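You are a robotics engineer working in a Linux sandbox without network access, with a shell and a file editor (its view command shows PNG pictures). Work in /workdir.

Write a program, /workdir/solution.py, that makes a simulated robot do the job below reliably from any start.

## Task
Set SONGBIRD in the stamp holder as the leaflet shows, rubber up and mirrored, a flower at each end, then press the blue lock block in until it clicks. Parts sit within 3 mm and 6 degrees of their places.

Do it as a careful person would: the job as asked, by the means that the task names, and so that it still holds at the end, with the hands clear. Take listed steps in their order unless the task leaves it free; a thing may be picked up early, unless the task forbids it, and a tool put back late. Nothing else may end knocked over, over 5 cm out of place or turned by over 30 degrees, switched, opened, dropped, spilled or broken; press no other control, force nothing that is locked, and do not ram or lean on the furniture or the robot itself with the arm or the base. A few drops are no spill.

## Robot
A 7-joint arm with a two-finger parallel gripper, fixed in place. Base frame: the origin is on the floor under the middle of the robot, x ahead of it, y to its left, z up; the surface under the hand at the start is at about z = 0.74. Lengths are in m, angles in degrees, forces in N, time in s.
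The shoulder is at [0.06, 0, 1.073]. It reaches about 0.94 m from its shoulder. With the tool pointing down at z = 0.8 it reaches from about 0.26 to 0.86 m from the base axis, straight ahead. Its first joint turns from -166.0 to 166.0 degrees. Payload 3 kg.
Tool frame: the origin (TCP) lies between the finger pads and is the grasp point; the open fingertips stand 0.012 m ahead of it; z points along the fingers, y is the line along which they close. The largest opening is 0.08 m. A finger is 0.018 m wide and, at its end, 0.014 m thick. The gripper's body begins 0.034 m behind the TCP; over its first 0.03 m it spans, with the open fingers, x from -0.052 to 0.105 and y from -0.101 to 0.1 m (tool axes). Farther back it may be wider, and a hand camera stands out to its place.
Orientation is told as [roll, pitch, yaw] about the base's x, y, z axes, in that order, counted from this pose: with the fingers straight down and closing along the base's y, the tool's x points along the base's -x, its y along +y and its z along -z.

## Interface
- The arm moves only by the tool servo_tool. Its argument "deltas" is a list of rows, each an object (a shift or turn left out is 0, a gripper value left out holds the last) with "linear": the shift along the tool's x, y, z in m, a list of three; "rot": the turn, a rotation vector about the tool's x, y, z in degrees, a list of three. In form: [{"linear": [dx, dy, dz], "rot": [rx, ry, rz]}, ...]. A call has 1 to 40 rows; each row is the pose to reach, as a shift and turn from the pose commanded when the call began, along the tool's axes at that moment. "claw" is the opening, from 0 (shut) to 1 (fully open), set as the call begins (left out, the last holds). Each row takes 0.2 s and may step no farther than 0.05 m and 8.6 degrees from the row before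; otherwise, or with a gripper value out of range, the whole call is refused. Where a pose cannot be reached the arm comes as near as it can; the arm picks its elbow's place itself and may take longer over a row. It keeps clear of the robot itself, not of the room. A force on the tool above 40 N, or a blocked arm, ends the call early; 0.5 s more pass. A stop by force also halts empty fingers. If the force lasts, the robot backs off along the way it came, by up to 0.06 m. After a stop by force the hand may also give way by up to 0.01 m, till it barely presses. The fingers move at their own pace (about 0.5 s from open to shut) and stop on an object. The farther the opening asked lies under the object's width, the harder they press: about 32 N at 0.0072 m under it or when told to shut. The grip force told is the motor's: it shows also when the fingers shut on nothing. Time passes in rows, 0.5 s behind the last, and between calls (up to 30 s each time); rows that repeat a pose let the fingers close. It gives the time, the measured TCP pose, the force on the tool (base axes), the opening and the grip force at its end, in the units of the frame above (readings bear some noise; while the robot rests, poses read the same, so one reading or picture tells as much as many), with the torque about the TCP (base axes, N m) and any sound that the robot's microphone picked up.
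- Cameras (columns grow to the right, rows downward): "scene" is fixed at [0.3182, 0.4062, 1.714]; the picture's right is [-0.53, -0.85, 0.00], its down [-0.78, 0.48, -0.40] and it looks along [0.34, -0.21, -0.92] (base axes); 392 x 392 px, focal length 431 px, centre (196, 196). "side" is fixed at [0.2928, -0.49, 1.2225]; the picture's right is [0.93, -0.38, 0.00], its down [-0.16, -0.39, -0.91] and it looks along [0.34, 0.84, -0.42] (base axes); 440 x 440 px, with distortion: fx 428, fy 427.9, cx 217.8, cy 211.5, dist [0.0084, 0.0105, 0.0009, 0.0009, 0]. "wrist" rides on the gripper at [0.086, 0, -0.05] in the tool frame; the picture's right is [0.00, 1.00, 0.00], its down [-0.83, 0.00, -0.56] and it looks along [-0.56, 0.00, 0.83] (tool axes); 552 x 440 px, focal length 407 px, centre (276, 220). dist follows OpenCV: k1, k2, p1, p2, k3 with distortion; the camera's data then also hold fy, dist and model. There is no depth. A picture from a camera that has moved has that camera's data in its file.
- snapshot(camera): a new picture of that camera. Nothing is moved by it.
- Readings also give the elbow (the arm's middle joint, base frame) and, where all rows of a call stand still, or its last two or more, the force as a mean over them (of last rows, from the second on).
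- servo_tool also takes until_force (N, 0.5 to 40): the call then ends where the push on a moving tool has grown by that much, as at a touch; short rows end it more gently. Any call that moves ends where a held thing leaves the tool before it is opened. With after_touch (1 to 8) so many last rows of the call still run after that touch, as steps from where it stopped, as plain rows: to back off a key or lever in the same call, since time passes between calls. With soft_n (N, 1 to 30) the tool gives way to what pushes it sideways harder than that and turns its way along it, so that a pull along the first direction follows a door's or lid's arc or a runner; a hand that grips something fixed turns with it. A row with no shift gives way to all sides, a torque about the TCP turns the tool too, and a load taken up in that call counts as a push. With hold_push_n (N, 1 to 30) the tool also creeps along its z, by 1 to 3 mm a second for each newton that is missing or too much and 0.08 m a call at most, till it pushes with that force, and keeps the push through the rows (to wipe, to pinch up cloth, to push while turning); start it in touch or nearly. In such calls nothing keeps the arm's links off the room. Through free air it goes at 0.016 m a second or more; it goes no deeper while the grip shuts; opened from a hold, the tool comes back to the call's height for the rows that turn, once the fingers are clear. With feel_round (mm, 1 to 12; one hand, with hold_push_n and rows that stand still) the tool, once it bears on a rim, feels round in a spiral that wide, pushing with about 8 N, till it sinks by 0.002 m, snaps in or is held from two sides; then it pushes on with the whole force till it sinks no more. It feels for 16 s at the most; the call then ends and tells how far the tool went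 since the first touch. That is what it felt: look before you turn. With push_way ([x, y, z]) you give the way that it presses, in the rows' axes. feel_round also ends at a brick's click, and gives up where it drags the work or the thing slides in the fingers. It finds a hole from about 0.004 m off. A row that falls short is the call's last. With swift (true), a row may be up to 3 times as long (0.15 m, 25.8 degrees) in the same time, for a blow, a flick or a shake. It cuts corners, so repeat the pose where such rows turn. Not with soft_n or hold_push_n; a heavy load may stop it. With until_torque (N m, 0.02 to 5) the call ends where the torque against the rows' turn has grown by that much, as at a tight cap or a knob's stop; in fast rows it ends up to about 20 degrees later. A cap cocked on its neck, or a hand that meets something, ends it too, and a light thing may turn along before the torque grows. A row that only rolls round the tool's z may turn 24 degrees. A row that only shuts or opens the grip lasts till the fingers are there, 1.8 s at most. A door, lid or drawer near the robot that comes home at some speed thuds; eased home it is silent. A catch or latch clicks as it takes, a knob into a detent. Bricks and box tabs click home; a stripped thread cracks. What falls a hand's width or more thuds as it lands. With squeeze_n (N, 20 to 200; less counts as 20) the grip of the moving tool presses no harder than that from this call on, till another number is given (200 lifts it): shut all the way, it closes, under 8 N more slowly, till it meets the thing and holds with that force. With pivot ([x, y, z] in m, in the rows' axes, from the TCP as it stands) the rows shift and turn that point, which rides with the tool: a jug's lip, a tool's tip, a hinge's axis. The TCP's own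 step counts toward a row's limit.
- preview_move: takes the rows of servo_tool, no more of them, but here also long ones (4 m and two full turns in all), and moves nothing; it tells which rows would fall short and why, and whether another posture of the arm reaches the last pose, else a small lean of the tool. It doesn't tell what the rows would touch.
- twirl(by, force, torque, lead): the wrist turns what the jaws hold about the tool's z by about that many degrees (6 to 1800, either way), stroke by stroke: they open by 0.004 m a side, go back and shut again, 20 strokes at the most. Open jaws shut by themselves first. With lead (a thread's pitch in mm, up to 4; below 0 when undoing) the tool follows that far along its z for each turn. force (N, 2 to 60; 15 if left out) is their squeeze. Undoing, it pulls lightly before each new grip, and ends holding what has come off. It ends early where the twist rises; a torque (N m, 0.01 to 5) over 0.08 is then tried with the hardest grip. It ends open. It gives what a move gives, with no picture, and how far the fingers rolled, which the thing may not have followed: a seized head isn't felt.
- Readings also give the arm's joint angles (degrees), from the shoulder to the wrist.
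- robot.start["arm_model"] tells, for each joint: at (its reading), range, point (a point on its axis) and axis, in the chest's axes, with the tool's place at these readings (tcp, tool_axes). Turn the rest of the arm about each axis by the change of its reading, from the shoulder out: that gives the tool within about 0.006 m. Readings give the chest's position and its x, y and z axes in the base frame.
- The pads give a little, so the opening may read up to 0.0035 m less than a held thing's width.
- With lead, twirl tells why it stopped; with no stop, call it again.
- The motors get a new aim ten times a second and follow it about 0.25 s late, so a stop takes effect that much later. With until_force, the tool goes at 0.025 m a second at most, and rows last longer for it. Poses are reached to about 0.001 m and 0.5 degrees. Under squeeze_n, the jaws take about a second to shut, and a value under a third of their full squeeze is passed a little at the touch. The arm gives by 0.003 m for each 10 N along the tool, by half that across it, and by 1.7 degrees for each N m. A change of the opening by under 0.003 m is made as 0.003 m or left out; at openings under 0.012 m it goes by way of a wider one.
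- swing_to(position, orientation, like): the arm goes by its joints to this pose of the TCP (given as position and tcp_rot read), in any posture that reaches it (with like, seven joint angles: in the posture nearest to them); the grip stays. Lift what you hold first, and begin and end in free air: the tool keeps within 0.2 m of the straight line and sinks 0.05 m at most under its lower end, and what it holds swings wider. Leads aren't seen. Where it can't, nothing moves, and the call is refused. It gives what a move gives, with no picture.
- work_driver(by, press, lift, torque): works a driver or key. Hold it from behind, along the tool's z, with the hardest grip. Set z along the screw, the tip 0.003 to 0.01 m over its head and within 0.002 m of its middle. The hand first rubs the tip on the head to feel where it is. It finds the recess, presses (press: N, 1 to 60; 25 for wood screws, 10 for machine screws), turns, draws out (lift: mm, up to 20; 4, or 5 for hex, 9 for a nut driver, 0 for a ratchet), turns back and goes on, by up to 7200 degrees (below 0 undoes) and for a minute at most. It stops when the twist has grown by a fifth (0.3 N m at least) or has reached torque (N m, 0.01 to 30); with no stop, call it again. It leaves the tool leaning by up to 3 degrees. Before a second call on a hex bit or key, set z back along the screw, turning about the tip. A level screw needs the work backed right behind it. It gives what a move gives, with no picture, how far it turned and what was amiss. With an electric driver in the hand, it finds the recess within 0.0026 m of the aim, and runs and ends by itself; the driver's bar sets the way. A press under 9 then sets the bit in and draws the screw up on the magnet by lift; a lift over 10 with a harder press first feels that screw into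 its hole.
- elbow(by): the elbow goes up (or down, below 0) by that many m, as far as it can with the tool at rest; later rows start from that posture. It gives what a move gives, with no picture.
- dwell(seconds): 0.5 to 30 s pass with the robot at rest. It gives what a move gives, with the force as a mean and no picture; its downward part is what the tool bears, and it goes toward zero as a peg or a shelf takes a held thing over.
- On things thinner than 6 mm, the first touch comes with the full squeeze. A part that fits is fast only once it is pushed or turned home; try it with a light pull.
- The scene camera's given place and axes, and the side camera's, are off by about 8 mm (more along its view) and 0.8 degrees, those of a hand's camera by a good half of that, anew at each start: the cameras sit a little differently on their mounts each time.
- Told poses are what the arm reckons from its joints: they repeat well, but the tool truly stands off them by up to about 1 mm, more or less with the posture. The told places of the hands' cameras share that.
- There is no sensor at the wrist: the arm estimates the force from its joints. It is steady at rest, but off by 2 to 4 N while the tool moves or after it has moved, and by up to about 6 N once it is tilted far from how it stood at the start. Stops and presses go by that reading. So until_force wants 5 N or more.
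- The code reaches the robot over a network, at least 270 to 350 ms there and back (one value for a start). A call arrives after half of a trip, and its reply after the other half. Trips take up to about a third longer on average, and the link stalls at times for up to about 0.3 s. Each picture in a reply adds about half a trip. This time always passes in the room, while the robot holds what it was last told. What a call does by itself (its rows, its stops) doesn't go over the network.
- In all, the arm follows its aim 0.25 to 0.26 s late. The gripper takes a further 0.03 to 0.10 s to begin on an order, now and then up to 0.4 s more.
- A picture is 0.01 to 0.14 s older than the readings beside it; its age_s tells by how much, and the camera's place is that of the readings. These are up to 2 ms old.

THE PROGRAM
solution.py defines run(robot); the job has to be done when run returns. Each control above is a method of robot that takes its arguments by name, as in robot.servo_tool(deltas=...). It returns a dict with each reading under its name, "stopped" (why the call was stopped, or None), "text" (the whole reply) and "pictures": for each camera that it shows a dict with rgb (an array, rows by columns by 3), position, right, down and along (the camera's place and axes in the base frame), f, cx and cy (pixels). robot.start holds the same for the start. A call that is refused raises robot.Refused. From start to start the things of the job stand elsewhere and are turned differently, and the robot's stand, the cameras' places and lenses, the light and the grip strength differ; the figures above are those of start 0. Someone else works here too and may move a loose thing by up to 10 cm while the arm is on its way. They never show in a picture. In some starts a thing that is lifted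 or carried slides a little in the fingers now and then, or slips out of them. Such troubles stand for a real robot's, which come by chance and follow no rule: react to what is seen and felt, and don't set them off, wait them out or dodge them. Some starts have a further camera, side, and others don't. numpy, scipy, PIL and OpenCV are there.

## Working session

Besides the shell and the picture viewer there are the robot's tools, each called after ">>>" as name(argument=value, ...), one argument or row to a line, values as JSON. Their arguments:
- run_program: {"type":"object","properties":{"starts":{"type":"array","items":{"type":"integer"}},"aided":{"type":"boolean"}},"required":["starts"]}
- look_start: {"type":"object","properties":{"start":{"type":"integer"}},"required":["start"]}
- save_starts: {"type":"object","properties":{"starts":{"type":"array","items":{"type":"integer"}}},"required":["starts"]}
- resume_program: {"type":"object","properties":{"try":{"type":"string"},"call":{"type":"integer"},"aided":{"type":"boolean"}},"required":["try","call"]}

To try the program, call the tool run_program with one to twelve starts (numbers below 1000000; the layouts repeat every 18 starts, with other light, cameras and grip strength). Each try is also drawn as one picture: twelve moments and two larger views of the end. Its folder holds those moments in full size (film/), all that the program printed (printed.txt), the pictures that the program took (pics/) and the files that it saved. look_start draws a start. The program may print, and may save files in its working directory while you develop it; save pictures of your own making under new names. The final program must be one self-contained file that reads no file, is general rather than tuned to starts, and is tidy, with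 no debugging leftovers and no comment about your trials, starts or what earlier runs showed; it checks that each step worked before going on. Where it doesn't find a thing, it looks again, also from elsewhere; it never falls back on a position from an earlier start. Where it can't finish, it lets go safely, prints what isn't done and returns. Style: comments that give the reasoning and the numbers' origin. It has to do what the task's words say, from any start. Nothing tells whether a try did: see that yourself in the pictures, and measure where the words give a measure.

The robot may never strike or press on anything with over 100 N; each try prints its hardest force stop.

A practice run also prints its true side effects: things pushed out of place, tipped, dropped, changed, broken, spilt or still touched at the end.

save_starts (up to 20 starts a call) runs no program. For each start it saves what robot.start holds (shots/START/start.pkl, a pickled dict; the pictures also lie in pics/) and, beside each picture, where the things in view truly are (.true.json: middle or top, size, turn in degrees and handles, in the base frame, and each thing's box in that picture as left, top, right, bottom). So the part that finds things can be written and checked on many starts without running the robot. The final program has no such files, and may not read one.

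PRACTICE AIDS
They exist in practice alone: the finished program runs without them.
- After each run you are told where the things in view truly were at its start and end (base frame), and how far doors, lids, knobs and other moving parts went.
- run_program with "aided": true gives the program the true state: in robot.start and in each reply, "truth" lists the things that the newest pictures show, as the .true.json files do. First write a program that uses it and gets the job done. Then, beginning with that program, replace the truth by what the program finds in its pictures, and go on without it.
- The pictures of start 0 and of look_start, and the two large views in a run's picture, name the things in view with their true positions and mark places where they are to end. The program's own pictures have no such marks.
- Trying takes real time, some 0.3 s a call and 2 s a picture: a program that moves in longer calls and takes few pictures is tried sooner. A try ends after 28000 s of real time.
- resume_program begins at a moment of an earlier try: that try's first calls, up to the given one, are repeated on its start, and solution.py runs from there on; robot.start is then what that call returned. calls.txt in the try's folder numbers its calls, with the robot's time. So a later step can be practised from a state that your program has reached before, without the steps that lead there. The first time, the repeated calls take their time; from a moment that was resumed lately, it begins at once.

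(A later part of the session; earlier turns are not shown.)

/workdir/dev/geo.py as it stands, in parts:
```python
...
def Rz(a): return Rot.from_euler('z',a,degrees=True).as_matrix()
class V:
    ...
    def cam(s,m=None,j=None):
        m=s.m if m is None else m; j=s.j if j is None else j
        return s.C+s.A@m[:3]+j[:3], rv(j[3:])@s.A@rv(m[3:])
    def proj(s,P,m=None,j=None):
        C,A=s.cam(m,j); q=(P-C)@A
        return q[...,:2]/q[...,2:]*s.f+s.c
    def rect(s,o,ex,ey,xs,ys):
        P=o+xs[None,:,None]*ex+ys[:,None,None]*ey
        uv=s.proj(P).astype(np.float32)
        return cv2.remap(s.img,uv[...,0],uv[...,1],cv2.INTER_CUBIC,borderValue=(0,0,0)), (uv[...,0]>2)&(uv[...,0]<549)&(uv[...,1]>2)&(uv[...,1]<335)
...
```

View /workdir/v/m.png

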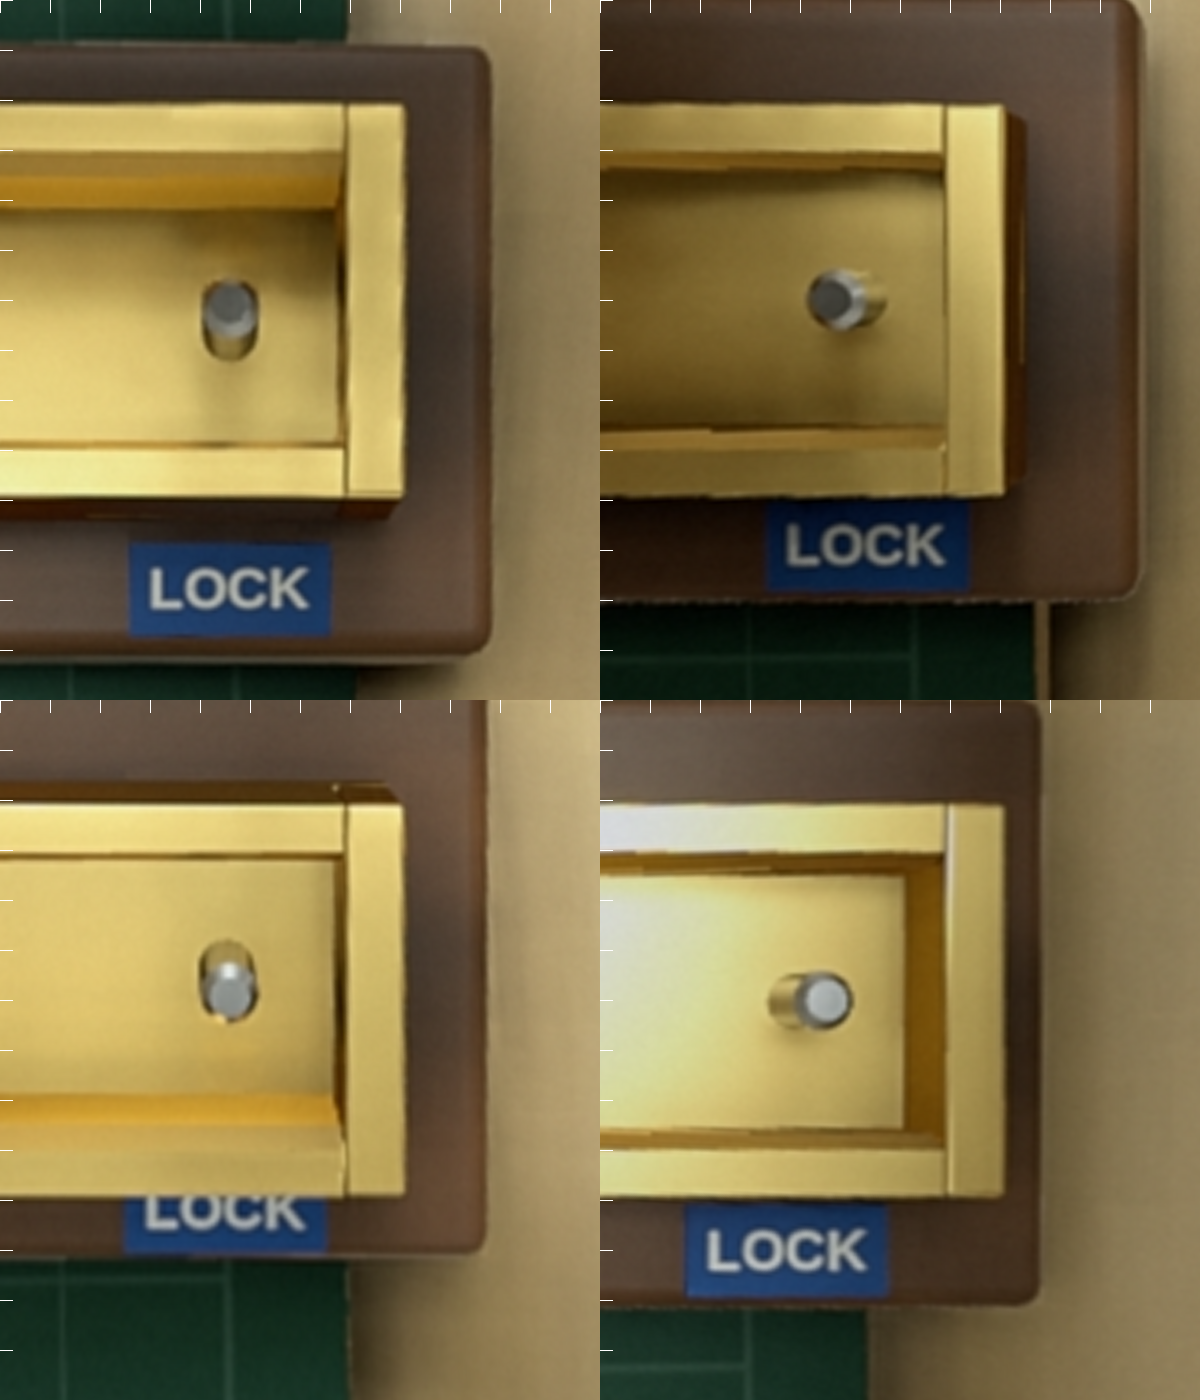

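```bash
cd /workdir/dev; cat > meas3.py <<'EOF'
from geo import *
out=pickle.load(open('meas1.pkl','rb'))
items=[]
for st in (15,10,16):
    m=out[st][3]
    L=pickle.load(open(f'../runs/004_start{st}/log.pkl','rb'))
    T={}
    for l in L:
        for t in l['truth']:
            if 'block' in t['name']: T[(t['name'],tuple(t['centre']))]=t
    for l in L:
        v=V(l['pic']); v.m=m
        for t in T.values():
            c=np.array(t['centre']); c[2]=t['foot_top_z'][1]; uv=v.proj(c); C,A=v.cam()
            d=C-c; el=np.degrees(np.arcsin(d[2]/np.linalg.norm(d)))
            if 40<uv[0]<512 and 40<uv[1]<290 and d@A[:,2]<0 and np.linalg.norm(d)<0.22: items.append((t['name'],st,v,c,t['yaw'],el,np.linalg.norm(d),t['size']))
pickle.dump(items,open('items.pkl','wb'))
names=sorted(set(i[0] for i in items)); ims=[]
for n in names:
    I=sorted([i for i in items if i[0]==n],key=lambda i:-i[5]); print(n,len(I),[int(i[5]) for i in I])
    _,st,v,c,y,el,d,sz=I[0]; R=Rz(y)
    im,_=v.rect(c,R[:,0],R[:,1],np.arange(-.014,.014,.0001),np.arange(.018,-.018,-.0001)); ims.append(im.clip(0,255).astype(np.uint8)[...,::-1])
while len(ims)%5: ims.append(ims[0]*0)
cv2.imwrite('../v/m.png',np.vstack([np.hstack(ims[i:i+5]) for i in range(0,len(ims),5)]))
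EOF
python3 meas3.py
```

```text
blue lock block 5 [87, 65, 63, 61, 56]
flower block 11 [87, 87, 85, 85, 85, 85, 73, 65, 62, 59, 58]
letter a block 3 [87, 85, 72]
letter b block 5 [87, 85, 70, 65, 59]
letter d block 7 [65, 65, 64, 59, 58, 57, 54]
letter e block 7 [76, 75, 73, 70, 68, 67, 60]
letter g block 8 [87, 85, 75, 74, 74, 68, 65, 59]
letter i block 3 [85, 64, 45]
letter n block 8 [87, 85, 85, 74, 72, 69, 69, 55]
letter o block 6 [87, 85, 85, 63, 62, 60]
letter r block 9 [87, 86, 86, 73, 71, 67, 67, 67, 62]
letter s block 6 [87, 71, 59, 58, 55, 45]
letter t block 1 [75]
```

View /workdir/v/m.png

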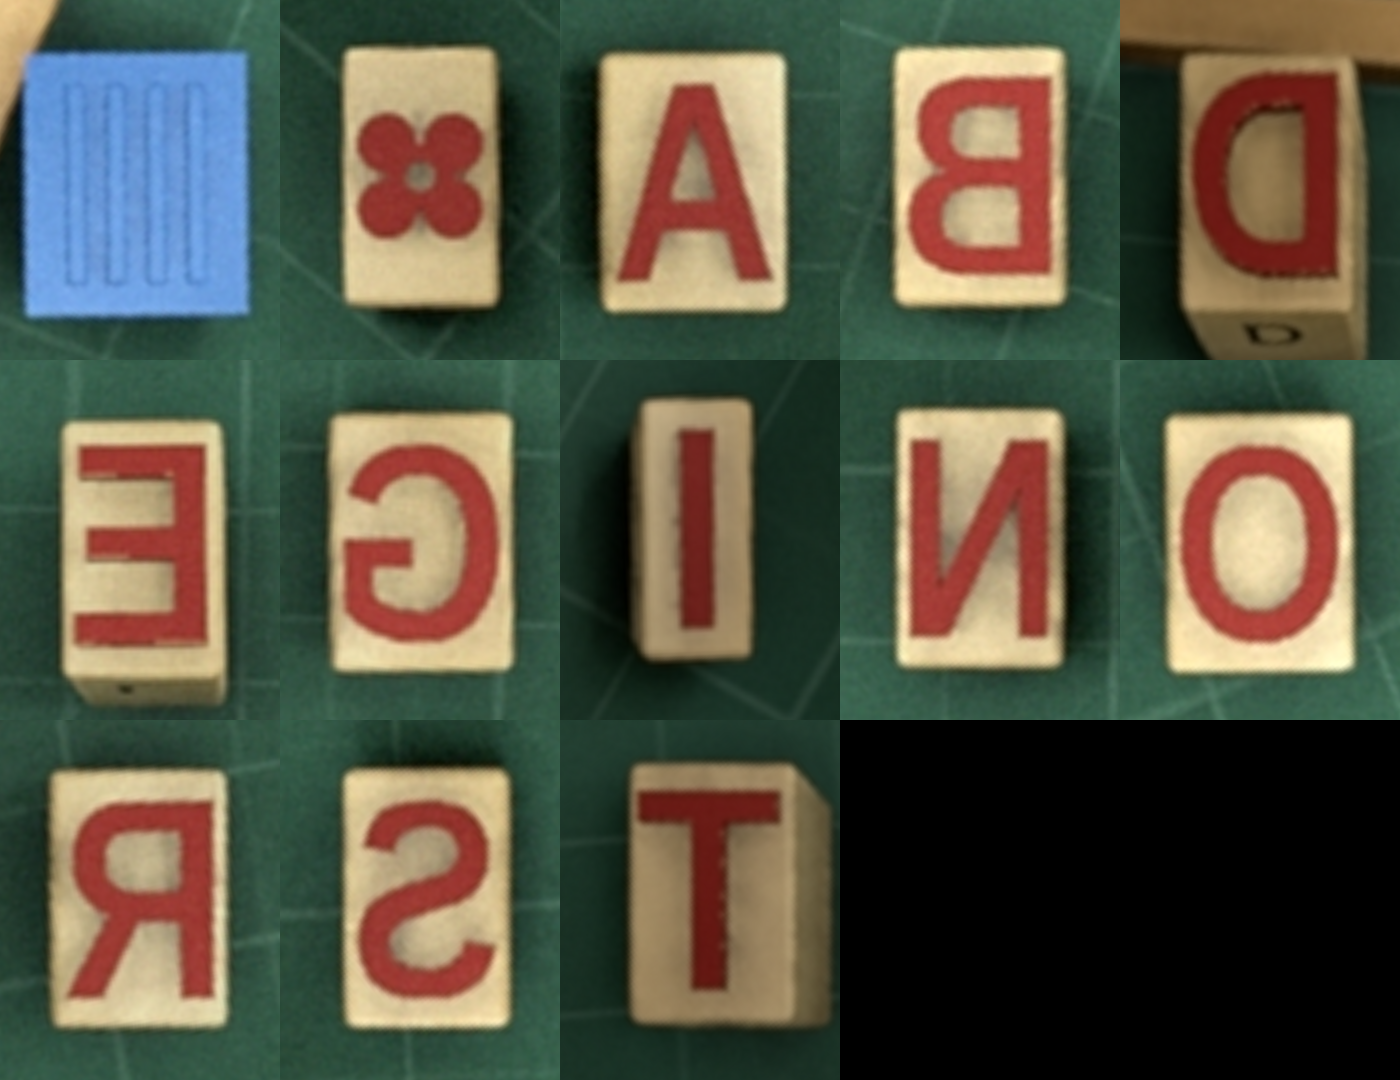

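```bash
cd /workdir/dev; cat > core.py <<'EOF'
import numpy as np
import cv2
from scipy.ndimage import gaussian_filter1d, map_coordinates
from scipy.spatial.transform import Rotation

MM = 0.001
UP = np.array([0.0, 0.0, 1.0])
TOOL_DOWN = np.diag([-1.0, 1.0, -1.0])
SHOULDER = np.array([0.06, 0.0, 1.073])
RIM = np.array([200.7, 39.2]) * MM


def turn(axis, degrees):
    return Rotation.from_euler(axis, degrees, degrees=True).as_matrix()


def spin(vector):
    return cv2.Rodrigues(np.asarray(vector, float))[0]


def angle_of(R):
    return np.degrees(np.arccos(np.clip((np.trace(R) - 1) / 2, -1, 1)))


def wrap(degrees):
    return (degrees + 180) % 360 - 180


def unit(v):
    return v / np.linalg.norm(v, axis=-1, keepdims=True)


class Pose:
    def __init__(self, p=(0, 0, 0), R=np.eye(3)):
        self.p, self.R = np.array(p, float), np.array(R, float)

    def __matmul__(self, other):
        return Pose(self(other.p), self.R @ other.R)

    def __call__(self, points):
        return np.asarray(points) @ self.R.T + self.p

    def inv(self):
        return Pose(-self.p @ self.R, self.R.T)

    def shifted(self, by):
        return Pose(self.p + by, self.R)

    def nudged(self, x):
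        return self @ Pose(x[:3], spin(x[3:]))

    def offset(self, other):
        d = self.inv() @ other
        return np.r_[d.p, cv2.Rodrigues(d.R)[0].ravel()]

    @property
    def yaw(self):
        return np.degrees(np.arctan2(self.R[1, 0], self.R[0, 0]))

    @property
    def tilt(self):
        return np.degrees(np.arccos(np.clip(self.R[2, 2], -1, 1)))


class View:
    def __init__(self, picture, mount=None):
        self.rgb = picture['rgb'].astype(np.float32)
        u, _, vt = np.linalg.svd(np.array([picture[k] for k in ('right', 'down', 'along')]).T)
        self.told = Pose(picture['position'], u @ vt)
        self.cam = self.told @ (mount or Pose())
        self.f = picture['f']
        self.centre = np.array([picture['cx'], picture['cy']]) - 0.5
        r, g, b = np.moveaxis(self.rgb, 2, 0)
        self.maps = {'bright': (r + g) / 2}

    def project(self, points, cam=None):
        cam = cam or self.cam
        q = (np.asarray(points) - cam.p) @ cam.R
        return q[..., :2] / np.maximum(q[..., 2:], 1e-3) * self.f + self.centre

    def free(self, uv):
        return (uv[..., 0] > 3) & (uv[..., 0] < 548) & (uv[..., 1] > 3) & (uv[..., 1] < 315)

    def find_edges(self, name, points, normals, tangents, reach):
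        uv = self.project(points)
        t = unit(self.project(points + 1e-4 * tangents) - uv)
        n = np.c_[t[:, 1], -t[:, 0]]
        n *= np.sign(np.sum(n * (self.project(points + 1e-4 * normals) - uv), 1))[:, None]
        s = np.arange(-reach - 1, reach + 1.01, 0.5)
        q = (uv[:, None, None] + s[None, :, None, None] * n[:, None, None]
             + np.array([-1.0, 0.0, 1.0])[None, None, :, None] * t[:, None, None])
        profile = map_coordinates(self.maps[name], [q[..., 1], q[..., 0]], order=1, mode='nearest').mean(2)
        fall = -2 * gaussian_filter1d(profile, 1.3, order=1, axis=1, mode='nearest')
        i, row = fall[:, 2:-2].argmax(1) + 2, np.arange(len(points))
        a, b, c = fall[row, i - 1], fall[row, i], fall[row, i + 1]
        d = s[i] + 0.5 * np.clip(0.5 * (a - c) / np.minimum(a - 2 * b + c, -1e-6), -1, 1)
        return uv + d[:, None] * n, n, np.where(self.free(uv), b, 0)


def outline(corners, z, step):
    corners = np.asarray(corners, float)
    points, tangents = [], []
    for a, b in zip(corners, np.roll(corners, -1, 0)):
        n = max(1, int(np.linalg.norm(b - a) / step))
        points += [np.r_[a + (b - a) * (k + 0.5) / n, z] for k in range(n)]
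        tangents += [np.r_[unit(b - a), 0]] * n
    return np.array(points), np.cross(tangents, UP), np.array(tangents)


def rectangle(size):
    return np.array([[-1, -1], [1, -1], [1, 1], [-1, 1]]) * np.asarray(size)[:2] / 2


RIM_EDGES = outline(rectangle(RIM), 0, 3 * MM)


def fit_rim(views, pose, mount, free_mount, reaches):
    P, N, T = RIM_EDGES
    start = pose
    for reach in reaches:
        found = []
        for v in views:
            v.cam = v.told @ mount
            found.append(v.find_edges('bright', pose(P), N @ pose.R.T, T @ pose.R.T, reach))

        def misses(pose, mount):
            return np.concatenate([np.sum((v.project(pose(P), v.told @ mount) - q) * n, 1)[s > 8]
                                   for v, (q, n, s) in zip(views, found)])
        for _ in range(3):
            r = misses(pose, mount)
            J = np.array([(misses(pose.nudged(e[:6]), mount.nudged(e[6:])) - r) / 1e-6 for e in np.eye(12) * 1e-6]).T
            w = 1 / (1 + (r / max(reach / 6, 0.5)) ** 2)
            prior = 1 / np.r_[[0.05] * 3, [0.1] * 3, np.r_[[0.005] * 3, [0.01] * 3] * (1 if free_mount else 1e-4)] ** 2
            x0 = np.r_[start.offset(pose), Pose().offset(mount) * free_mount]
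            x = -np.linalg.solve(J.T @ (J * w[:, None]) + np.diag(prior), J.T @ (w * r) + prior * x0)
            pose, mount = pose.nudged(x[:6]), mount.nudged(x[6:])
    return pose, mount, np.median(abs(r)), np.mean(abs(r) < 1)
EOF
cat > exp.py <<'EOF'

import pickle
R0=TOOL_DOWN
def R_of(rpy): return turn('xyz',rpy)@R0
def rpy_of(R): return Rotation.from_matrix(R@R0).as_euler('xyz',degrees=True)
CAM=np.array([0.086,0,-0.05]); ALONG=np.array([-0.5625,0,0.8268])
def az(p): return np.degrees(np.arctan2(p[1],p[0]-0.06))
def unwrap(yaw,p):
    c=az(p)+45
    return c+wrap(yaw-c)
def reach(p,R):
    w=p-0.207*R[:,2]-SHOULDER
    a=w@R[:,2]; r=np.linalg.norm(w-a*R[:,2])
    return np.hypot(a,r-0.088)
LOG=open('log.txt','w')
np.set_printoptions(precision=2,suppress=True,linewidth=200)
def say(*a): print(*a,file=LOG,flush=True)
class Arm:
    def __init__(s,robot):
        s.r=robot; s.last=robot.start; s.sync(); s.log=[]; s.mount=Pose()
    def sync(s):
        s.p=np.array(s.last['position']); s.R=R_of(s.last['tcp_rot'])
    def rows(s,p,R,step=0.04,trn=7):
        a=rpy_of(s.R); b=rpy_of(R); a[2]=unwrap(a[2],s.p); b[2]=unwrap(b[2],p)
        d=np.asarray(p)-s.p
        n=max(1,int(np.ceil(max(np.linalg.norm(d)/step,np.linalg.norm(b-a)/trn))))
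        return [{'linear':(s.R.T@d*k/n).tolist(),'rot':Rotation.from_matrix(s.R.T@R_of(a+(b-a)*k/n)).as_rotvec(degrees=True).tolist()} for k in range(1,n+1)]
    def go(s,p,R=None,step=0.04,trn=8,hold=0,**kw):
        R=s.R if R is None else R
        rows=s.rows(p,R,step,trn); rows+=[rows[-1]]*hold
        if len(rows)>40:
            s.last=s.r.servo_tool(deltas=rows[:25],**kw); s.sync(); return s.go(p,R,step,trn,hold,**kw)
        l=s.last=s.r.servo_tool(deltas=rows,**kw); s.sync()
        ex={k:v for k,v in l.items() if k not in ('stopped','text','t','position','tcp_rot','force','mean force','ft_torque','grip_width','grip_force','joint angles','elbow','chest position','chest axes','pictures','truth',"joints allow a turn about the tool's z of")}
        say('go',np.round(np.array(p)*1e3,1),np.round(rpy_of(R),1),kw or '','err',np.round((s.p-p)*1e3,1),np.round(Rotation.from_matrix(s.R@R.T).as_rotvec(degrees=True),1),'t',l['t'],'F',l.get('mean force',l['force']),'w',l['grip_width'],l['grip_force'],l['stopped'] or '',ex or '')
        return l
    def snap(s,name,cam='wrist'):
        r=s.r.snapshot(camera=cam); s.truth=r.get('truth')
        s.log.append(dict(name=name,pic=r['pictures'][cam],truth=r.get('truth'),p=s.p,R=s.R,mount=(s.mount.p,s.mount.R),read={k:v for k,v in s.last.items() if k not in('pictures','truth')}))
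        return View(r['pictures'][cam],s.mount)
    def save(s): pickle.dump(s.log,open('log.pkl','wb'))
    def vpose(s,target,dist,yaw,tilt):
        R=turn('z',yaw)@turn('y',tilt)@R0
        return np.asarray(target)-R@(CAM+dist*ALONG),R
    def view(s,name,target,dist,yaw,tilt):
        p,R=s.vpose(target,dist,yaw,tilt)
        if reach(p,R)>0.712 or abs(unwrap(yaw,p)-az(p)-45)>150 or p[2]<0.81: return None
        s.go(p,R,hold=2); return s.snap(name)
    def calibrate(a,T):
        h=find(T,'holder')[0]; H=np.array(h['centre']); H[2]=0.777; y=h['yaw']
        a.go([a.p[0],a.p[1],1.0],R0); vs=[]
        for k,yaw in enumerate((az(H)-90,az(H),az(H)+90,az(H)+180)):
            for tilt,dist in ((30,0.22),(0,0.22)):
                v=a.view(f'H{k}_{tilt}',H,dist,yaw,tilt)
                if v: vs.append(v)
        a.H,a.mount,r,g=fit_rim(vs,Pose(H,turn('z',y)),Pose(),True,(30,20,12,6,3,3))
        say('cal',a.H.p*1e3,a.H.yaw,a.H.tilt,Pose().offset(a.mount)*1e3,r,g)
def find(truth,name): return [t for t in truth if name in t['name']]
EOF
cat core.py exp.py > ../solution.py; cat >> ../solution.py <<'EOF'
def run(robot):
    a=Arm(robot); T=robot.start['truth']
    a.calibrate(T)
    a.snap('scene','scene'); T=T+[t for t in a.truth if t['name'] not in [x['name'] for x in T]]
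    for t in sorted([t for t in T if 'block' in t['name']],key=lambda t:t['centre'][1]):
        c=np.array(t['centre']); c[2]=0.775
        for yaw,tilt in ((az(c)+180,34),(az(c)+180,25),(az(c)+180,15)):
            if a.view(t['name'],c,0.15,yaw,tilt): break
    # small moves
    a.go([0.55,0.15,0.85],turn('z',40)@R0,hold=2)
    p=a.p.copy()
    for i in range(4): a.last=robot.servo_tool(deltas=[{}]*2); a.sync(); say('still',(a.p-p)*1e3,rpy_of(a.R))
    for d in ([.3,0,0],[.3,0,0],[.3,0,0],[-.3,0,0],[0,.5,0],[0,.5,0],[0,-.5,0],[0,0,-1],[0,0,-5],[0,0,-10],[2,0,0],[-2,0,0]):
        a.go(a.p+np.array(d)*MM,hold=1)
    t=find(T,'letter o')[0]; c=np.array(t['centre']); R=turn('z',t['yaw'])@R0
    if abs(unwrap(t['yaw'],c)-az(c)-45)>140: R=turn('z',180)@R
    a.go([c[0],c[1],0.83],R,hold=1,claw=0.5); a.snap('over')
    a.go([c[0],c[1],0.774],R,step=0.015,hold=1); a.snap('around')
    a.go(a.p,hold=3,claw=0.0); a.snap('shut')
    a.go([c[0],c[1],0.82],R,step=0.015,hold=1); a.snap('lifted')
    for d in (0,180):
        yaw=a.H.yaw+d
        if abs(unwrap(yaw,a.H.p)-az(a.H.p)-45)>150: continue
        R=turn('z',yaw)@R0
        a.go(a.H.p+[0,0,0.06],R,hold=1); a.snap('high')
        a.go(a.H.p+[0,0,0.03],R,hold=1); a.snap('hover')
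        a.go(a.H.p+[0,0,0.06],R,hold=1)
    a.save()
EOF
```

```text
(no output)
```

>>> run_program(
  starts=[9,17],
  aided=true,
)

```text
start 9: the program ran to its end; ended at 103 s after 74 calls; force stops 0; side effects: stamp o is still touched; picture: runs/005_start9/film.png
truly, at the start (base frame, m): brass stamp holder middle [0.541, 0.109, 0.762], turned 51.0 degrees; flower block middle [0.637, 0.434, 0.762], turned 19.0 degrees; letter d block middle [0.689, 0.282, 0.762], turned 144.0 degrees; letter r block middle [0.62, -0.069, 0.762], turned -136.0 degrees; letter i block middle [0.688, 0.423, 0.762], turned -164.0 degrees; letter b block middle [0.725, 0.002, 0.762], turned -108.0 degrees; letter g block middle [0.723, -0.178, 0.762], turned 23.0 degrees; letter n block middle [0.653, 0.274, 0.762], turned -4.0 degrees; letter o block middle [0.663, -0.051, 0.762], turned -165.0 degrees; letter s block middle [0.683, 0.325, 0.762], turned -79.0 degrees; flower block middle [0.667, -0.157, 0.762], turned 22.0 degrees; blue lock block middle [0.697, -0.28, 0.761], turned -70.0 degrees
truly, at the end (base frame, m): brass stamp holder middle [0.541, 0.109, 0.762], turned 51.0 degrees; flower block middle [0.637, 0.434, 0.762], turned 19.0 degrees; letter d block middle [0.689, 0.282, 0.762], turned 144.0 degrees; letter r block middle [0.62, -0.069, 0.762], turned -136.0 degrees; letter i block middle [0.688, 0.423, 0.762], turned -164.0 degrees; letter b block middle [0.725, 0.002, 0.762], turned -108.0 degrees; letter g block middle [0.723, -0.178, 0.762], turned 23.0 degrees; letter n block middle [0.653, 0.274, 0.762], turned -4.0 degrees; letter o block middle [0.541, 0.109, 0.824], turned -129.0 degrees; letter s block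 middle [0.683, 0.325, 0.762], turned -79.0 degrees; flower block middle [0.667, -0.157, 0.762], turned 22.0 degrees; blue lock block middle [0.697, -0.28, 0.761], turned -70.0 degrees; word stamp project board middle [0.673, 0.12, 0.747], turned -90.0 degrees; letter a block middle [0.643, 0.345, 0.762], turned -90.0 degrees; letter e block middle [0.723, -0.09, 0.762], turned -89.0 degrees; word stamp leaflet middle [0.943, 0.12, 0.873], turned -90.0 degrees

start 17: the program ran to its end; ended at 111 s after 79 calls; force stops 0; side effects: stamp o is still touched; picture: runs/005_start17/film.png
truly, at the start (base frame, m): brass stamp holder middle [0.557, 0.097, 0.763], turned 106.0 degrees; flower block middle [0.619, 0.397, 0.762], turned 164.0 degrees; letter d block middle [0.691, 0.222, 0.762], turned 78.0 degrees; letter r block middle [0.622, -0.125, 0.762], turned 1.0 degrees; letter i block middle [0.723, 0.39, 0.762], turned -87.0 degrees; letter b block middle [0.808, 0.001, 0.762], turned 81.0 degrees; letter g block middle [0.8, -0.16, 0.762], turned -82.0 degrees; letter n block middle [0.632, 0.24, 0.762], turned 1.0 degrees; letter o block middle [0.671, -0.022, 0.762], turned 5.0 degrees; letter s block middle [0.693, 0.329, 0.762], turned -151.0 degrees; flower block middle [0.622, -0.18, 0.762], turned -139.0 degrees; blue lock block middle [0.735, -0.285, 0.761], turned 35.0 degrees
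truly, at the end (base frame, m): brass stamp holder middle [0.557, 0.097, 0.763], turned 106.0 degrees; flower block middle [0.619, 0.397, 0.762], turned 164.0 degrees; letter d block middle [0.691, 0.222, 0.762], turned 78.0 degrees; letter r block middle [0.622, -0.125, 0.762], turned 1.0 degrees; letter i block middle [0.723, 0.39, 0.762], turned -87.0 degrees; letter b block middle [0.808, 0.001, 0.762], turned 81.0 degrees; letter g block middle [0.8, -0.16, 0.762], turned -82.0 degrees; letter n block middle [0.632, 0.24, 0.762], turned 1.0 degrees; letter o block middle [0.556, 0.097, 0.825], turned -73.0 degrees; letter s block middle [0.693, 0.329, 0.762], turned -150.0 degrees; flower block middle [0.622, -0.18, 0.762], turned -139.0 degrees; blue lock block middle [0.735, -0.285, 0.761], turned 35.0 degrees; word stamp project board middle [0.673, 0.12, 0.747], turned -90.0 degrees; letter e block middle [0.723, -0.09, 0.762], turned -89.0 degrees; letter a block middle [0.643, 0.345, 0.762], turned -90.0 degrees; word stamp leaflet middle [0.948, 0.143, 0.873], turned -91.0 degrees
```

```bash
cd /workdir; grep cal runs/005*/log.txt; grep -A40 -m1 still runs/005_start9/log.txt | cut -c1-170; python3 -c "
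import pickle,cv2,numpy as np
L=pickle.load(open('runs/005_start9/log.pkl','rb'))
D={l['name']:l for l in L}
g=lambda n:D[n]['pic']['rgb'][...,::-1]
cv2.imwrite('v/m.png',np.vstack([np.hstack([g('over'),g('around'),g('shut')]),np.hstack([g('lifted'),g('high'),g('hover')])]))
"
```

```text
runs/005_start17/log.txt:cal [556.85  96.79 776.89] 106.55854550387069 0.07079555288051739 [-4.87 -2.6  -0.58 13.03 -0.13  2.8 ] 0.15562413080088155 0.9981785063752276
runs/005_start9/log.txt:cal [541.05 107.96 775.79] 51.22383575839063 1.6427322614354158 [ 0.22  0.05  2.2  16.22 -3.36 -1.31] 0.15676931643156794 0.9916044776119403
still [0.  0.1 0. ] [ 0.1  0.5 40.2]
still [0.  0.1 0. ] [ 0.1  0.5 40.2]
still [0.  0.1 0. ] [ 0.1  0.5 40.2]
still [0.  0.1 0. ] [ 0.1  0.5 40.2]
go [551.  149.8 850.6] [ 0.1  0.5 40.2]  err [-0.3  0.   0. ] [0. 0. 0.] t 73.6 F [-0.4, -1.5, 0.5] w 0.08 0.0  
go [551.  149.8 850.6] [ 0.1  0.5 40.2]  err [-0.3  0.   0. ] [0. 0. 0.] t 74.8 F [-0.5, -1.5, 0.5] w 0.08 0.0  
go [551.  149.8 850.6] [ 0.1  0.5 40.2]  err [ 0.2 -0.1  0.1] [0. 0. 0.] t 76.1 F [-0.2, -1.6, -0.4] w 0.08 0.0  
go [550.9 149.7 850.7] [ 0.1  0.5 40.2]  err [ 0.3 -0.1  0. ] [0. 0. 0.] t 77.3 F [-0.3, -1.5, -0.4] w 0.08 0.2  
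go [551.2 150.1 850.7] [ 0.1  0.5 40.2]  err [ 0.  -0.5  0. ] [0. 0. 0.] t 78.5 F [-0.4, -1.5, -0.4] w 0.08 0.0  
go [551.2 150.1 850.7] [ 0.1  0.5 40.2]  err [-0.2  0.6  0. ] [0. 0. 0.] t 79.8 F [-0.7, -1.1, 0.4] w 0.08 0.1  
go [551.  150.2 850.7] [ 0.1  0.5 40.2]  err [0.  0.5 0. ] [0. 0. 0.] t 81.0 F [-0.8, -1.1, 0.3] w 0.08 0.0  
go [551.  150.7 849.7] [ 0.1  0.5 40.2]  err [0.1 0.1 0.1] [0. 0. 0.] t 82.3 F [-0.4, -2.4, 0.7] w 0.08 0.0  
go [551.1 150.8 844.8] [ 0.1  0.5 40.2]  err [-0.1 -0.1 -0.3] [0. 0. 0.] t 83.5 F [0.6, -1.0, 0.0] w 0.08 0.0  
go [551.  150.7 834.5] [ 0.1  0.5 40.2]  err [ 0.2 -0.5 -0.2] [0. 0. 0.] t 84.7 F [-1.0, -1.4, -0.5] w 0.08 0.0  
go [553.2 150.2 834.3] [ 0.1  0.5 40.2]  err [-0.3  0.6  0.3] [0. 0. 0.] t 86.0 F [-0.9, -0.4, -0.2] w 0.08 0.0  
go [550.9 150.8 834.6] [ 0.1  0.5 40.2]  err [ 0.3 -0.5 -0.1] [0. 0. 0.] t 87.2 F [-0.4, -0.6, 0.1] w 0.08 0.0  
go [663. -51. 830.] [ 0.  0. 15.] {'claw': 0.5} err [-0.6 -0.6  0.1] [ 0.3 -0.3 -0.1] t 89.4 F [-1.4, -0.5, 0.5] w 0.0399 0.1  
go [663. -51. 774.] [ 0.  0. 15.]  err [0.  0.5 0.4] [-0.3  0.   0. ] t 91.7 F [-1.9, -0.9, -1.6] w 0.0399 0.0  
go [663.  -50.5 774.4] [-0.3  0.1 15. ] {'claw': 0.0} err [ 0.1 -0.1  0.2] [0. 0. 0.] t 94.1 F [-2.01, -0.62, -1.6] w 0.0252 30.2  
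go [663. -51. 820.] [ 0.  0. 15.]  err [-0.5 -0.5 -0.5] [ 0.1  0.  -0. ] t 96.4 F [-0.9, -1.2, 0.0] w 0.0252 29.5  
go [541.  108.  835.8] [ 0.   0.  51.2]  err [0.2 0.2 0.6] [-0.2  0.2  0.2] t 99.2 F [-0.3, -1.7, -1.2] w 0.0252 29.7  
go [541.  108.  805.8] [ 0.   0.  51.2]  err [-0.3  0.3 -0.5] [ 0.3 -0.3  0.1] t 100.9 F [-0.5, -0.8, -0.6] w 0.0252 29.8  
go [541.  108.  835.8] [ 0.   0.  51.2]  err [ 0.5 -0.1  0.1] [-0.2  0.2 -0.4] t 102.6 F [-0.5, -1.6, 0.4] w 0.0252 29.6  
```

View /workdir/v/m.png

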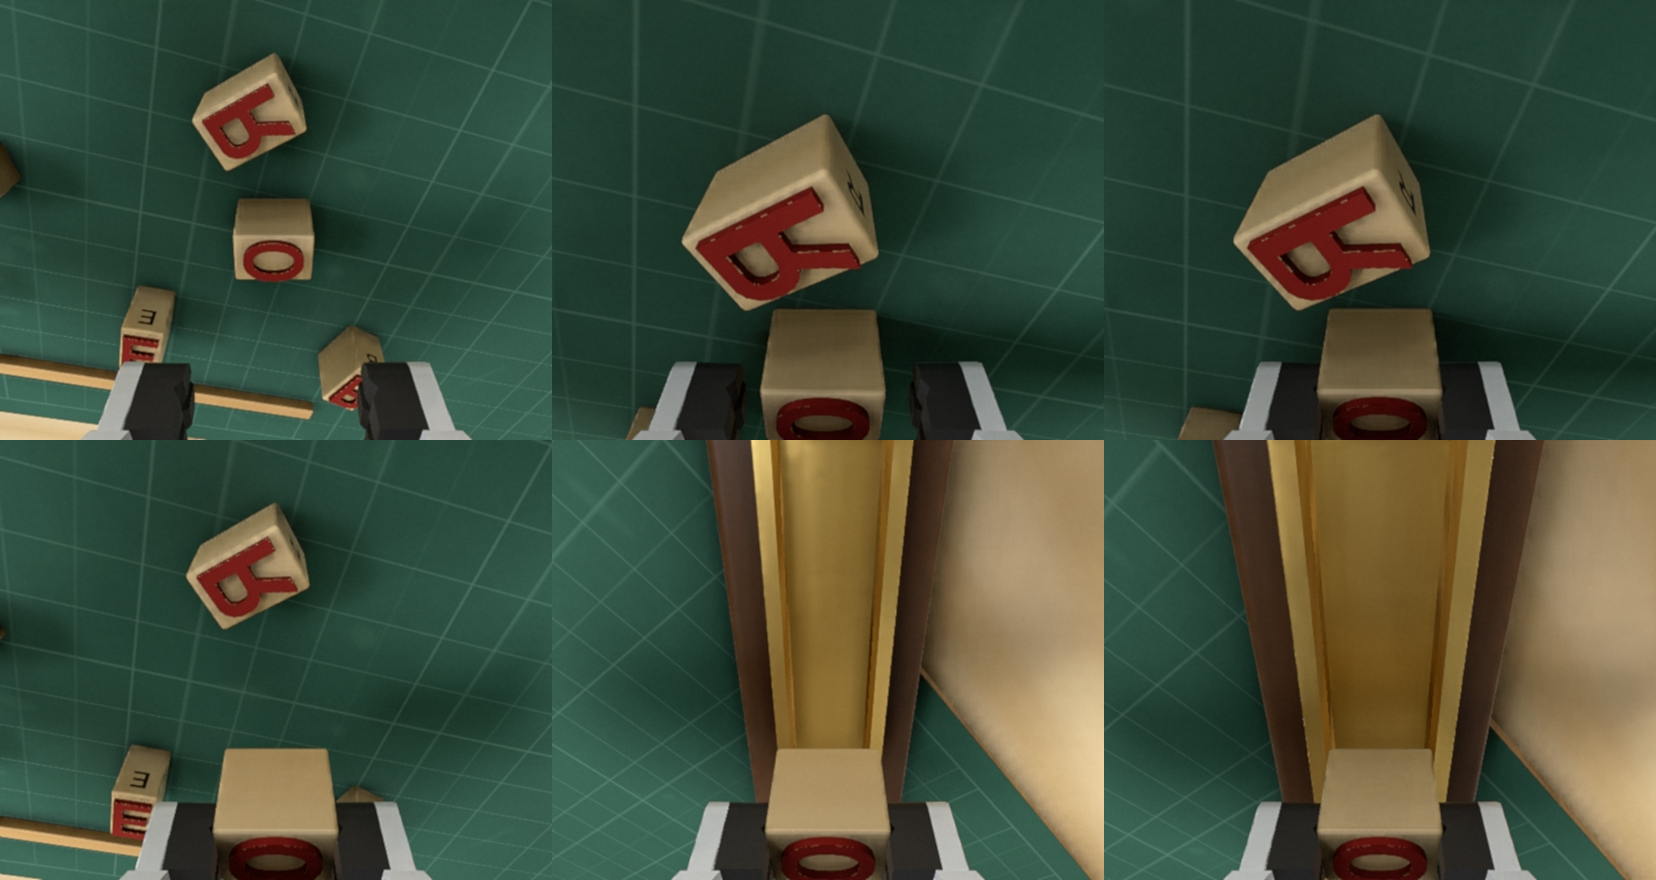

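```bash
cd /workdir/dev; cat > meas4.py <<'EOF'
from core import *
import pickle, geo
from scipy.optimize import least_squares
np.set_printoptions(precision=2,suppress=True,linewidth=170)
out=pickle.load(open('meas1.pkl','rb'))
items=[]
for run,st in (('004',15),('004',10),('004',16),('005',9),('005',17)):
    L=pickle.load(open(f'../runs/{run}_start{st}/log.pkl','rb'))
    if run=='004': m=out[st][3]; M=Pose(m[:3],spin(m[3:])); dz=out[st][1][2]-0.777
    else: M=Pose(*L[-1]['mount']); dz=0
    T={}
    for l in L:
        if l['name']=='over': break
        for t in l['truth']:
            if 'block' in t['name']: T[(t['name'],tuple(t['centre']))]=t
    for l in L:
        if l['name']=='over': break
        if l['name']=='scene': continue
        v=View(l['pic'],M)
        for t in T.values():
            c=np.array(t['centre']); c[2]=0.749+dz; uv=v.project(c+[0,0,.026])
            d=v.cam.p-c-[0,0,.026]; el=np.degrees(np.arcsin(d[2]/np.linalg.norm(d)))
            if 50<uv[0]<502 and 50<uv[1]<280 and np.linalg.norm(d)<0.22: items.append(dict(name=t['name'],st=st,pic=l['pic'],M=M,pose=Pose(c,turn('z',t['yaw'])),el=el,d=np.linalg.norm(d),size=t['size']))
res={}
for it in items:
    if it['el']<80: continue
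    v=View(it['pic'],it['M']); r,g,b=np.moveaxis(v.rgb,2,0); lock='blue' in it['name']
    v.maps['w']=b if lock else r
    x=np.r_[0,0,0,it['size'][0],0.026]
    def pts(x):
        P,N,T=outline(rectangle([it['size'][0],0.026]),0.0235,1.3*MM); k=(abs(P[:,0])<it['size'][0]/2-.002)|(abs(P[:,1])<.011)
        P=P*[x[3]/it['size'][0],x[4]/.026,1]
        po=it['pose'].nudged([x[0],x[1],0,0,0,x[2]]); return po(P[k]),N[k]@po.R.T,T[k]@po.R.T,po
    for reach in (5,3,2):
        P,N,T,_=pts(x); q,n,s=v.find_edges('w',P,N,T,reach)
        x=least_squares(lambda x:np.sum((v.project(pts(x)[0])-q)*n,1),x,x_scale=1e-3,loss='cauchy',f_scale=.3).x
    it['fit']=pts(x)[3]; it['wl']=x[3:]
    res.setdefault(it['name'],[]).append(it)
G={}
for n in sorted(res):
    I=res[n]; wl=np.array([i['wl'] for i in I])*1e3
    print(n,len(I),'w',(wl[:,0]-wl[:,1]*wl[:,0]/26+wl[:,0]),'L',wl[:,1])
    if 'blue' in n: continue
    acc=[]
    for it in I:
        v=View(it['pic'],it['M']); xs=np.arange(-120,121)*1e-4; ys=np.arange(-130,131)*1e-4
        P=it['fit'](np.stack([*np.meshgrid(xs,ys),np.full((len(ys),len(xs)),.026)],-1)); uv=v.project(P).astype(np.float32)
        im=cv2.remap(v.rgb,uv[...,0],uv[...,1],cv2.INTER_CUBIC); g=im[...,1]
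        inside=(abs(xs)[None]<it['wl'][0]/2-.0008)&(abs(ys)[:,None]<.0115)
        red=(im[...,0]-g)/(im[...,0]+g)>.3
        lo=np.median(g[red&inside]); hi=np.median(g[~cv2.dilate(red.astype(np.uint8),np.ones((9,9))).astype(bool)&inside])
        acc.append(np.clip((hi-g)/(hi-lo),0,1)*inside)
    G[n]=np.mean(acc,0); m=G[n]>.55; yy,xx=np.nonzero(m); print('    bbox',(xx.min()-120.5)/10,(xx.max()-119.5)/10,(yy.min()-130.5)/10,(yy.max()-129.5)/10)
pickle.dump((G,items),open('meas4.pkl','wb'))
cv2.imwrite('../v/m.png',np.vstack([np.hstack((list(G.values())+[0*G[n]]*3)[i:i+6]) for i in (0,6)])[::-1]*255)
EOF
python3 meas4.py
```

```text
blue lock block 3 w [22.06 22.06 21.99] L [26.56 26.4  26.43]
flower block 10 w [15.52 15.61 15.59 15.52 15.55 15.51 15.49 15.53 15.45 15.43] L [26.2  26.21 26.31 26.43 26.19 26.39 26.09 26.11 26.07 26.22]
    bbox -6.35 6.35 -6.35 6.35
letter a block 4 w [18.7  18.73 18.68 18.68] L [26.27 26.27 26.04 26.05]
    bbox -7.85 7.65 -9.95 9.85
letter b block 4 w [17.18 17.17 17.15 17.21] L [26.31 26.31 26.12 26.16]
    bbox -7.15 7.15 -9.85 9.95
letter d block 2 w [17.25 17.35] L [26.13 26.12]
    bbox -7.15 7.35 -9.95 9.95
letter e block 2 w [16.02 16.  ] L [26.11 26.12]
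    bbox -6.65 6.75 -9.95 9.95
letter g block 4 w [18.47 18.4  18.37 18.34] L [26.22 26.25 26.16 26.19]
    bbox -7.75 7.75 -9.85 9.95
letter i block 3 w [10.93 11.14 11.21] L [26.35 26.14 26.05]
    bbox -1.75 1.65 -9.95 9.85
letter n block 5 w [16.89 17.02 16.78 16.58 16.59] L [26.21 26.33 26.3  26.18 26.17]
    bbox -6.95 7.05 -9.95 9.95
letter o block 5 w [18.78 18.78 18.75 18.77 18.69] L [26.19 26.36 26.28 26.16 26.14]
    bbox -7.95 7.95 -9.95 9.85
letter r block 5 w [17.75 17.81 17.83 17.75 17.72] L [26.21 26.36 26.19 26.12 26.16]
    bbox -7.15 7.45 -9.85 9.95
letter s block 3 w [16.62 16.76 16.66] L [26.42 26.03 26.18]
    bbox -6.95 6.75 -9.95 9.85[ WARN:0@4.497] global loadsave.cpp:1063 imwrite_ Unsupported depth image for selected encoder is fallbacked to CV_8U.
```

```bash
cd /workdir/dev; cat > meas5.py <<'EOF'
from core import *
import pickle,textwrap
G,items=pickle.load(open('meas4.pkl','rb'))
out={}
for n,g in G.items():
    k=n.split()[1].upper() if 'letter' in n else 'flower'
    if k in('O','I','flower'): g=(g+g[::-1]+g[:,::-1]+g[::-1,::-1])/4
    if k=='N': print('N asym',np.abs(g-g[::-1,::-1]).max(), np.abs(g-g[::-1,::-1]).sum()/100); g=(g+g[::-1,::-1])/2
    if k=='S': print('S asym',np.abs(g-g[::-1,::-1]).sum()/100)
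    if k=='A': g=(g+g[:,::-1])/2
    big=cv2.resize(cv2.GaussianBlur(g.astype(np.float32),(0,0),.8),None,fx=4,fy=4,interpolation=cv2.INTER_CUBIC)
    cs,h=cv2.findContours((big>.55).astype(np.uint8),cv2.RETR_CCOMP,cv2.CHAIN_APPROX_NONE)
    loops=[]
    for c in cs:
        if cv2.contourArea(c)<16*150: continue
        p=(cv2.approxPolyDP(c,7.5,True)[:,0]+.5)/4-.5-[120,130]
        loops.append(np.round(p).astype(int))
    loops.sort(key=lambda p:-abs(cv2.contourArea(p.astype(np.float32))))
    for i,p in enumerate(loops):
        a=cv2.contourArea(p.astype(np.float32),True)
        if (a>0)!=(i==0): loops[i]=p[::-1]
    out[k]=loops
    print(k,' | '.join(' '.join(f'{x},{y}' for x,y in p) for p in loops))
EOF
python3 meas5.py
```

```text
flower -42,-62 -27,-63 -13,-56 -1,-43 15,-58 28,-63 43,-62 55,-54 63,-40 63,-26 57,-13 44,-1 57,13 63,27 62,43 53,56 42,62 27,63 13,56 1,43 -15,58 -28,63 -43,62 -55,54 -63,40 -63,26 -57,13 -44,1 -57,-13 -63,-27 -62,-43 -53,-56
A -47,-98 -31,-53 -27,-50 -7,-48 30,-51 47,-98 70,-99 77,-97 25,83 17,98 -16,98 -21,94 -76,-88 -76,-98 | -18,-8 -8,30 1,39 12,21 18,-12 13,-15 -14,-15
B -38,-95 -24,-98 70,-97 71,95 69,98 -17,98 -39,92 -55,78 -61,63 -61,36 -53,18 -40,5 -54,-3 -65,-15 -71,-31 -72,-42 -67,-68 -55,-85 | -38,-49 -37,-30 -28,-17 -7,-11 32,-12 37,-14 40,-41 38,-62 36,-67 -15,-69 -25,-66 -34,-57 | -27,36 -26,57 -20,64 -1,69 27,69 36,66 39,25 36,20 -8,18 -16,21 -23,27
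D -4,-99 64,-99 72,-96 73,81 70,99 6,99 -19,94 -43,81 -58,62 -71,19 -70,-21 -64,-49 -58,-61 -40,-84 -29,-91 | -12,-62 -24,-51 -31,-38 -39,-12 -38,18 -28,45 -10,62 0,65 35,66 38,63 39,-62 33,-68 4,-68
E 67,57 65,98 -2,100 -60,98 -62,79 -60,71 9,68 29,65 31,44 28,19 -50,17 -55,13 -55,-8 -54,-12 27,-16 30,-21 31,-45 29,-61 25,-65 -64,-69 -67,-76 -65,-96 -53,-99 64,-98
G 20,-98 43,-87 54,-78 64,-64 75,-31 77,-4 75,30 65,62 43,87 28,95 12,99 -24,98 -41,92 -61,77 -73,54 -71,49 -46,40 -36,55 -28,62 -14,67 4,68 16,64 25,58 39,40 44,3 43,-19 38,-37 25,-57 8,-66 -23,-65 -43,-56 -48,-48 -46,-26 -10,-22 -11,4 -70,4 -77,2 -76,-69 -55,-87 -24,-98
I 13,-99 16,-95 17,81 16,95 13,99 -13,99 -16,95 -17,-81 -16,-95 -13,-99
N asym 0.23239297 9.258678
N -36,-99 -30,-96 19,5 33,23 36,20 38,5 40,-95 47,-99 68,-97 69,86 67,98 36,99 30,96 -19,-5 -33,-23 -36,-20 -38,-5 -40,95 -47,99 -68,97 -69,-86 -67,-98
O 17,-98 46,-85 61,-69 70,-53 79,-16 77,28 71,51 65,63 43,87 13,99 -17,98 -46,85 -61,69 -70,53 -79,16 -77,-28 -71,-51 -65,-63 -43,-87 -13,-99 | -22,-62 -38,-45 -45,-22 -47,9 -41,38 -30,56 -17,65 1,67 22,62 38,45 45,22 47,-9 41,-38 30,-56 17,-65 -1,-67
R -38,-97 -4,-29 5,-22 33,-23 40,-26 43,-96 48,-99 73,-97 73,98 -26,97 -43,90 -58,76 -66,56 -64,20 -54,0 -36,-14 -34,-19 -63,-75 -71,-98 | -32,50 -22,64 -7,68 35,67 40,65 40,18 36,10 -11,9 -23,13 -31,22
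S asym 39.189404
S 41,-92 55,-81 66,-61 67,-49 39,-43 34,-54 21,-66 7,-70 -15,-69 -31,-60 -36,-50 -35,-36 -23,-22 33,-4 45,3 54,14 60,27 61,58 53,77 37,91 13,98 -30,95 -42,91 -50,84 -59,70 -62,53 -34,47 -27,60 -19,67 -7,71 9,71 25,62 29,44 25,34 17,26 -32,11 -57,-5 -67,-24 -69,-41 -67,-60 -58,-79 -41,-93 -22,-98 22,-99
```

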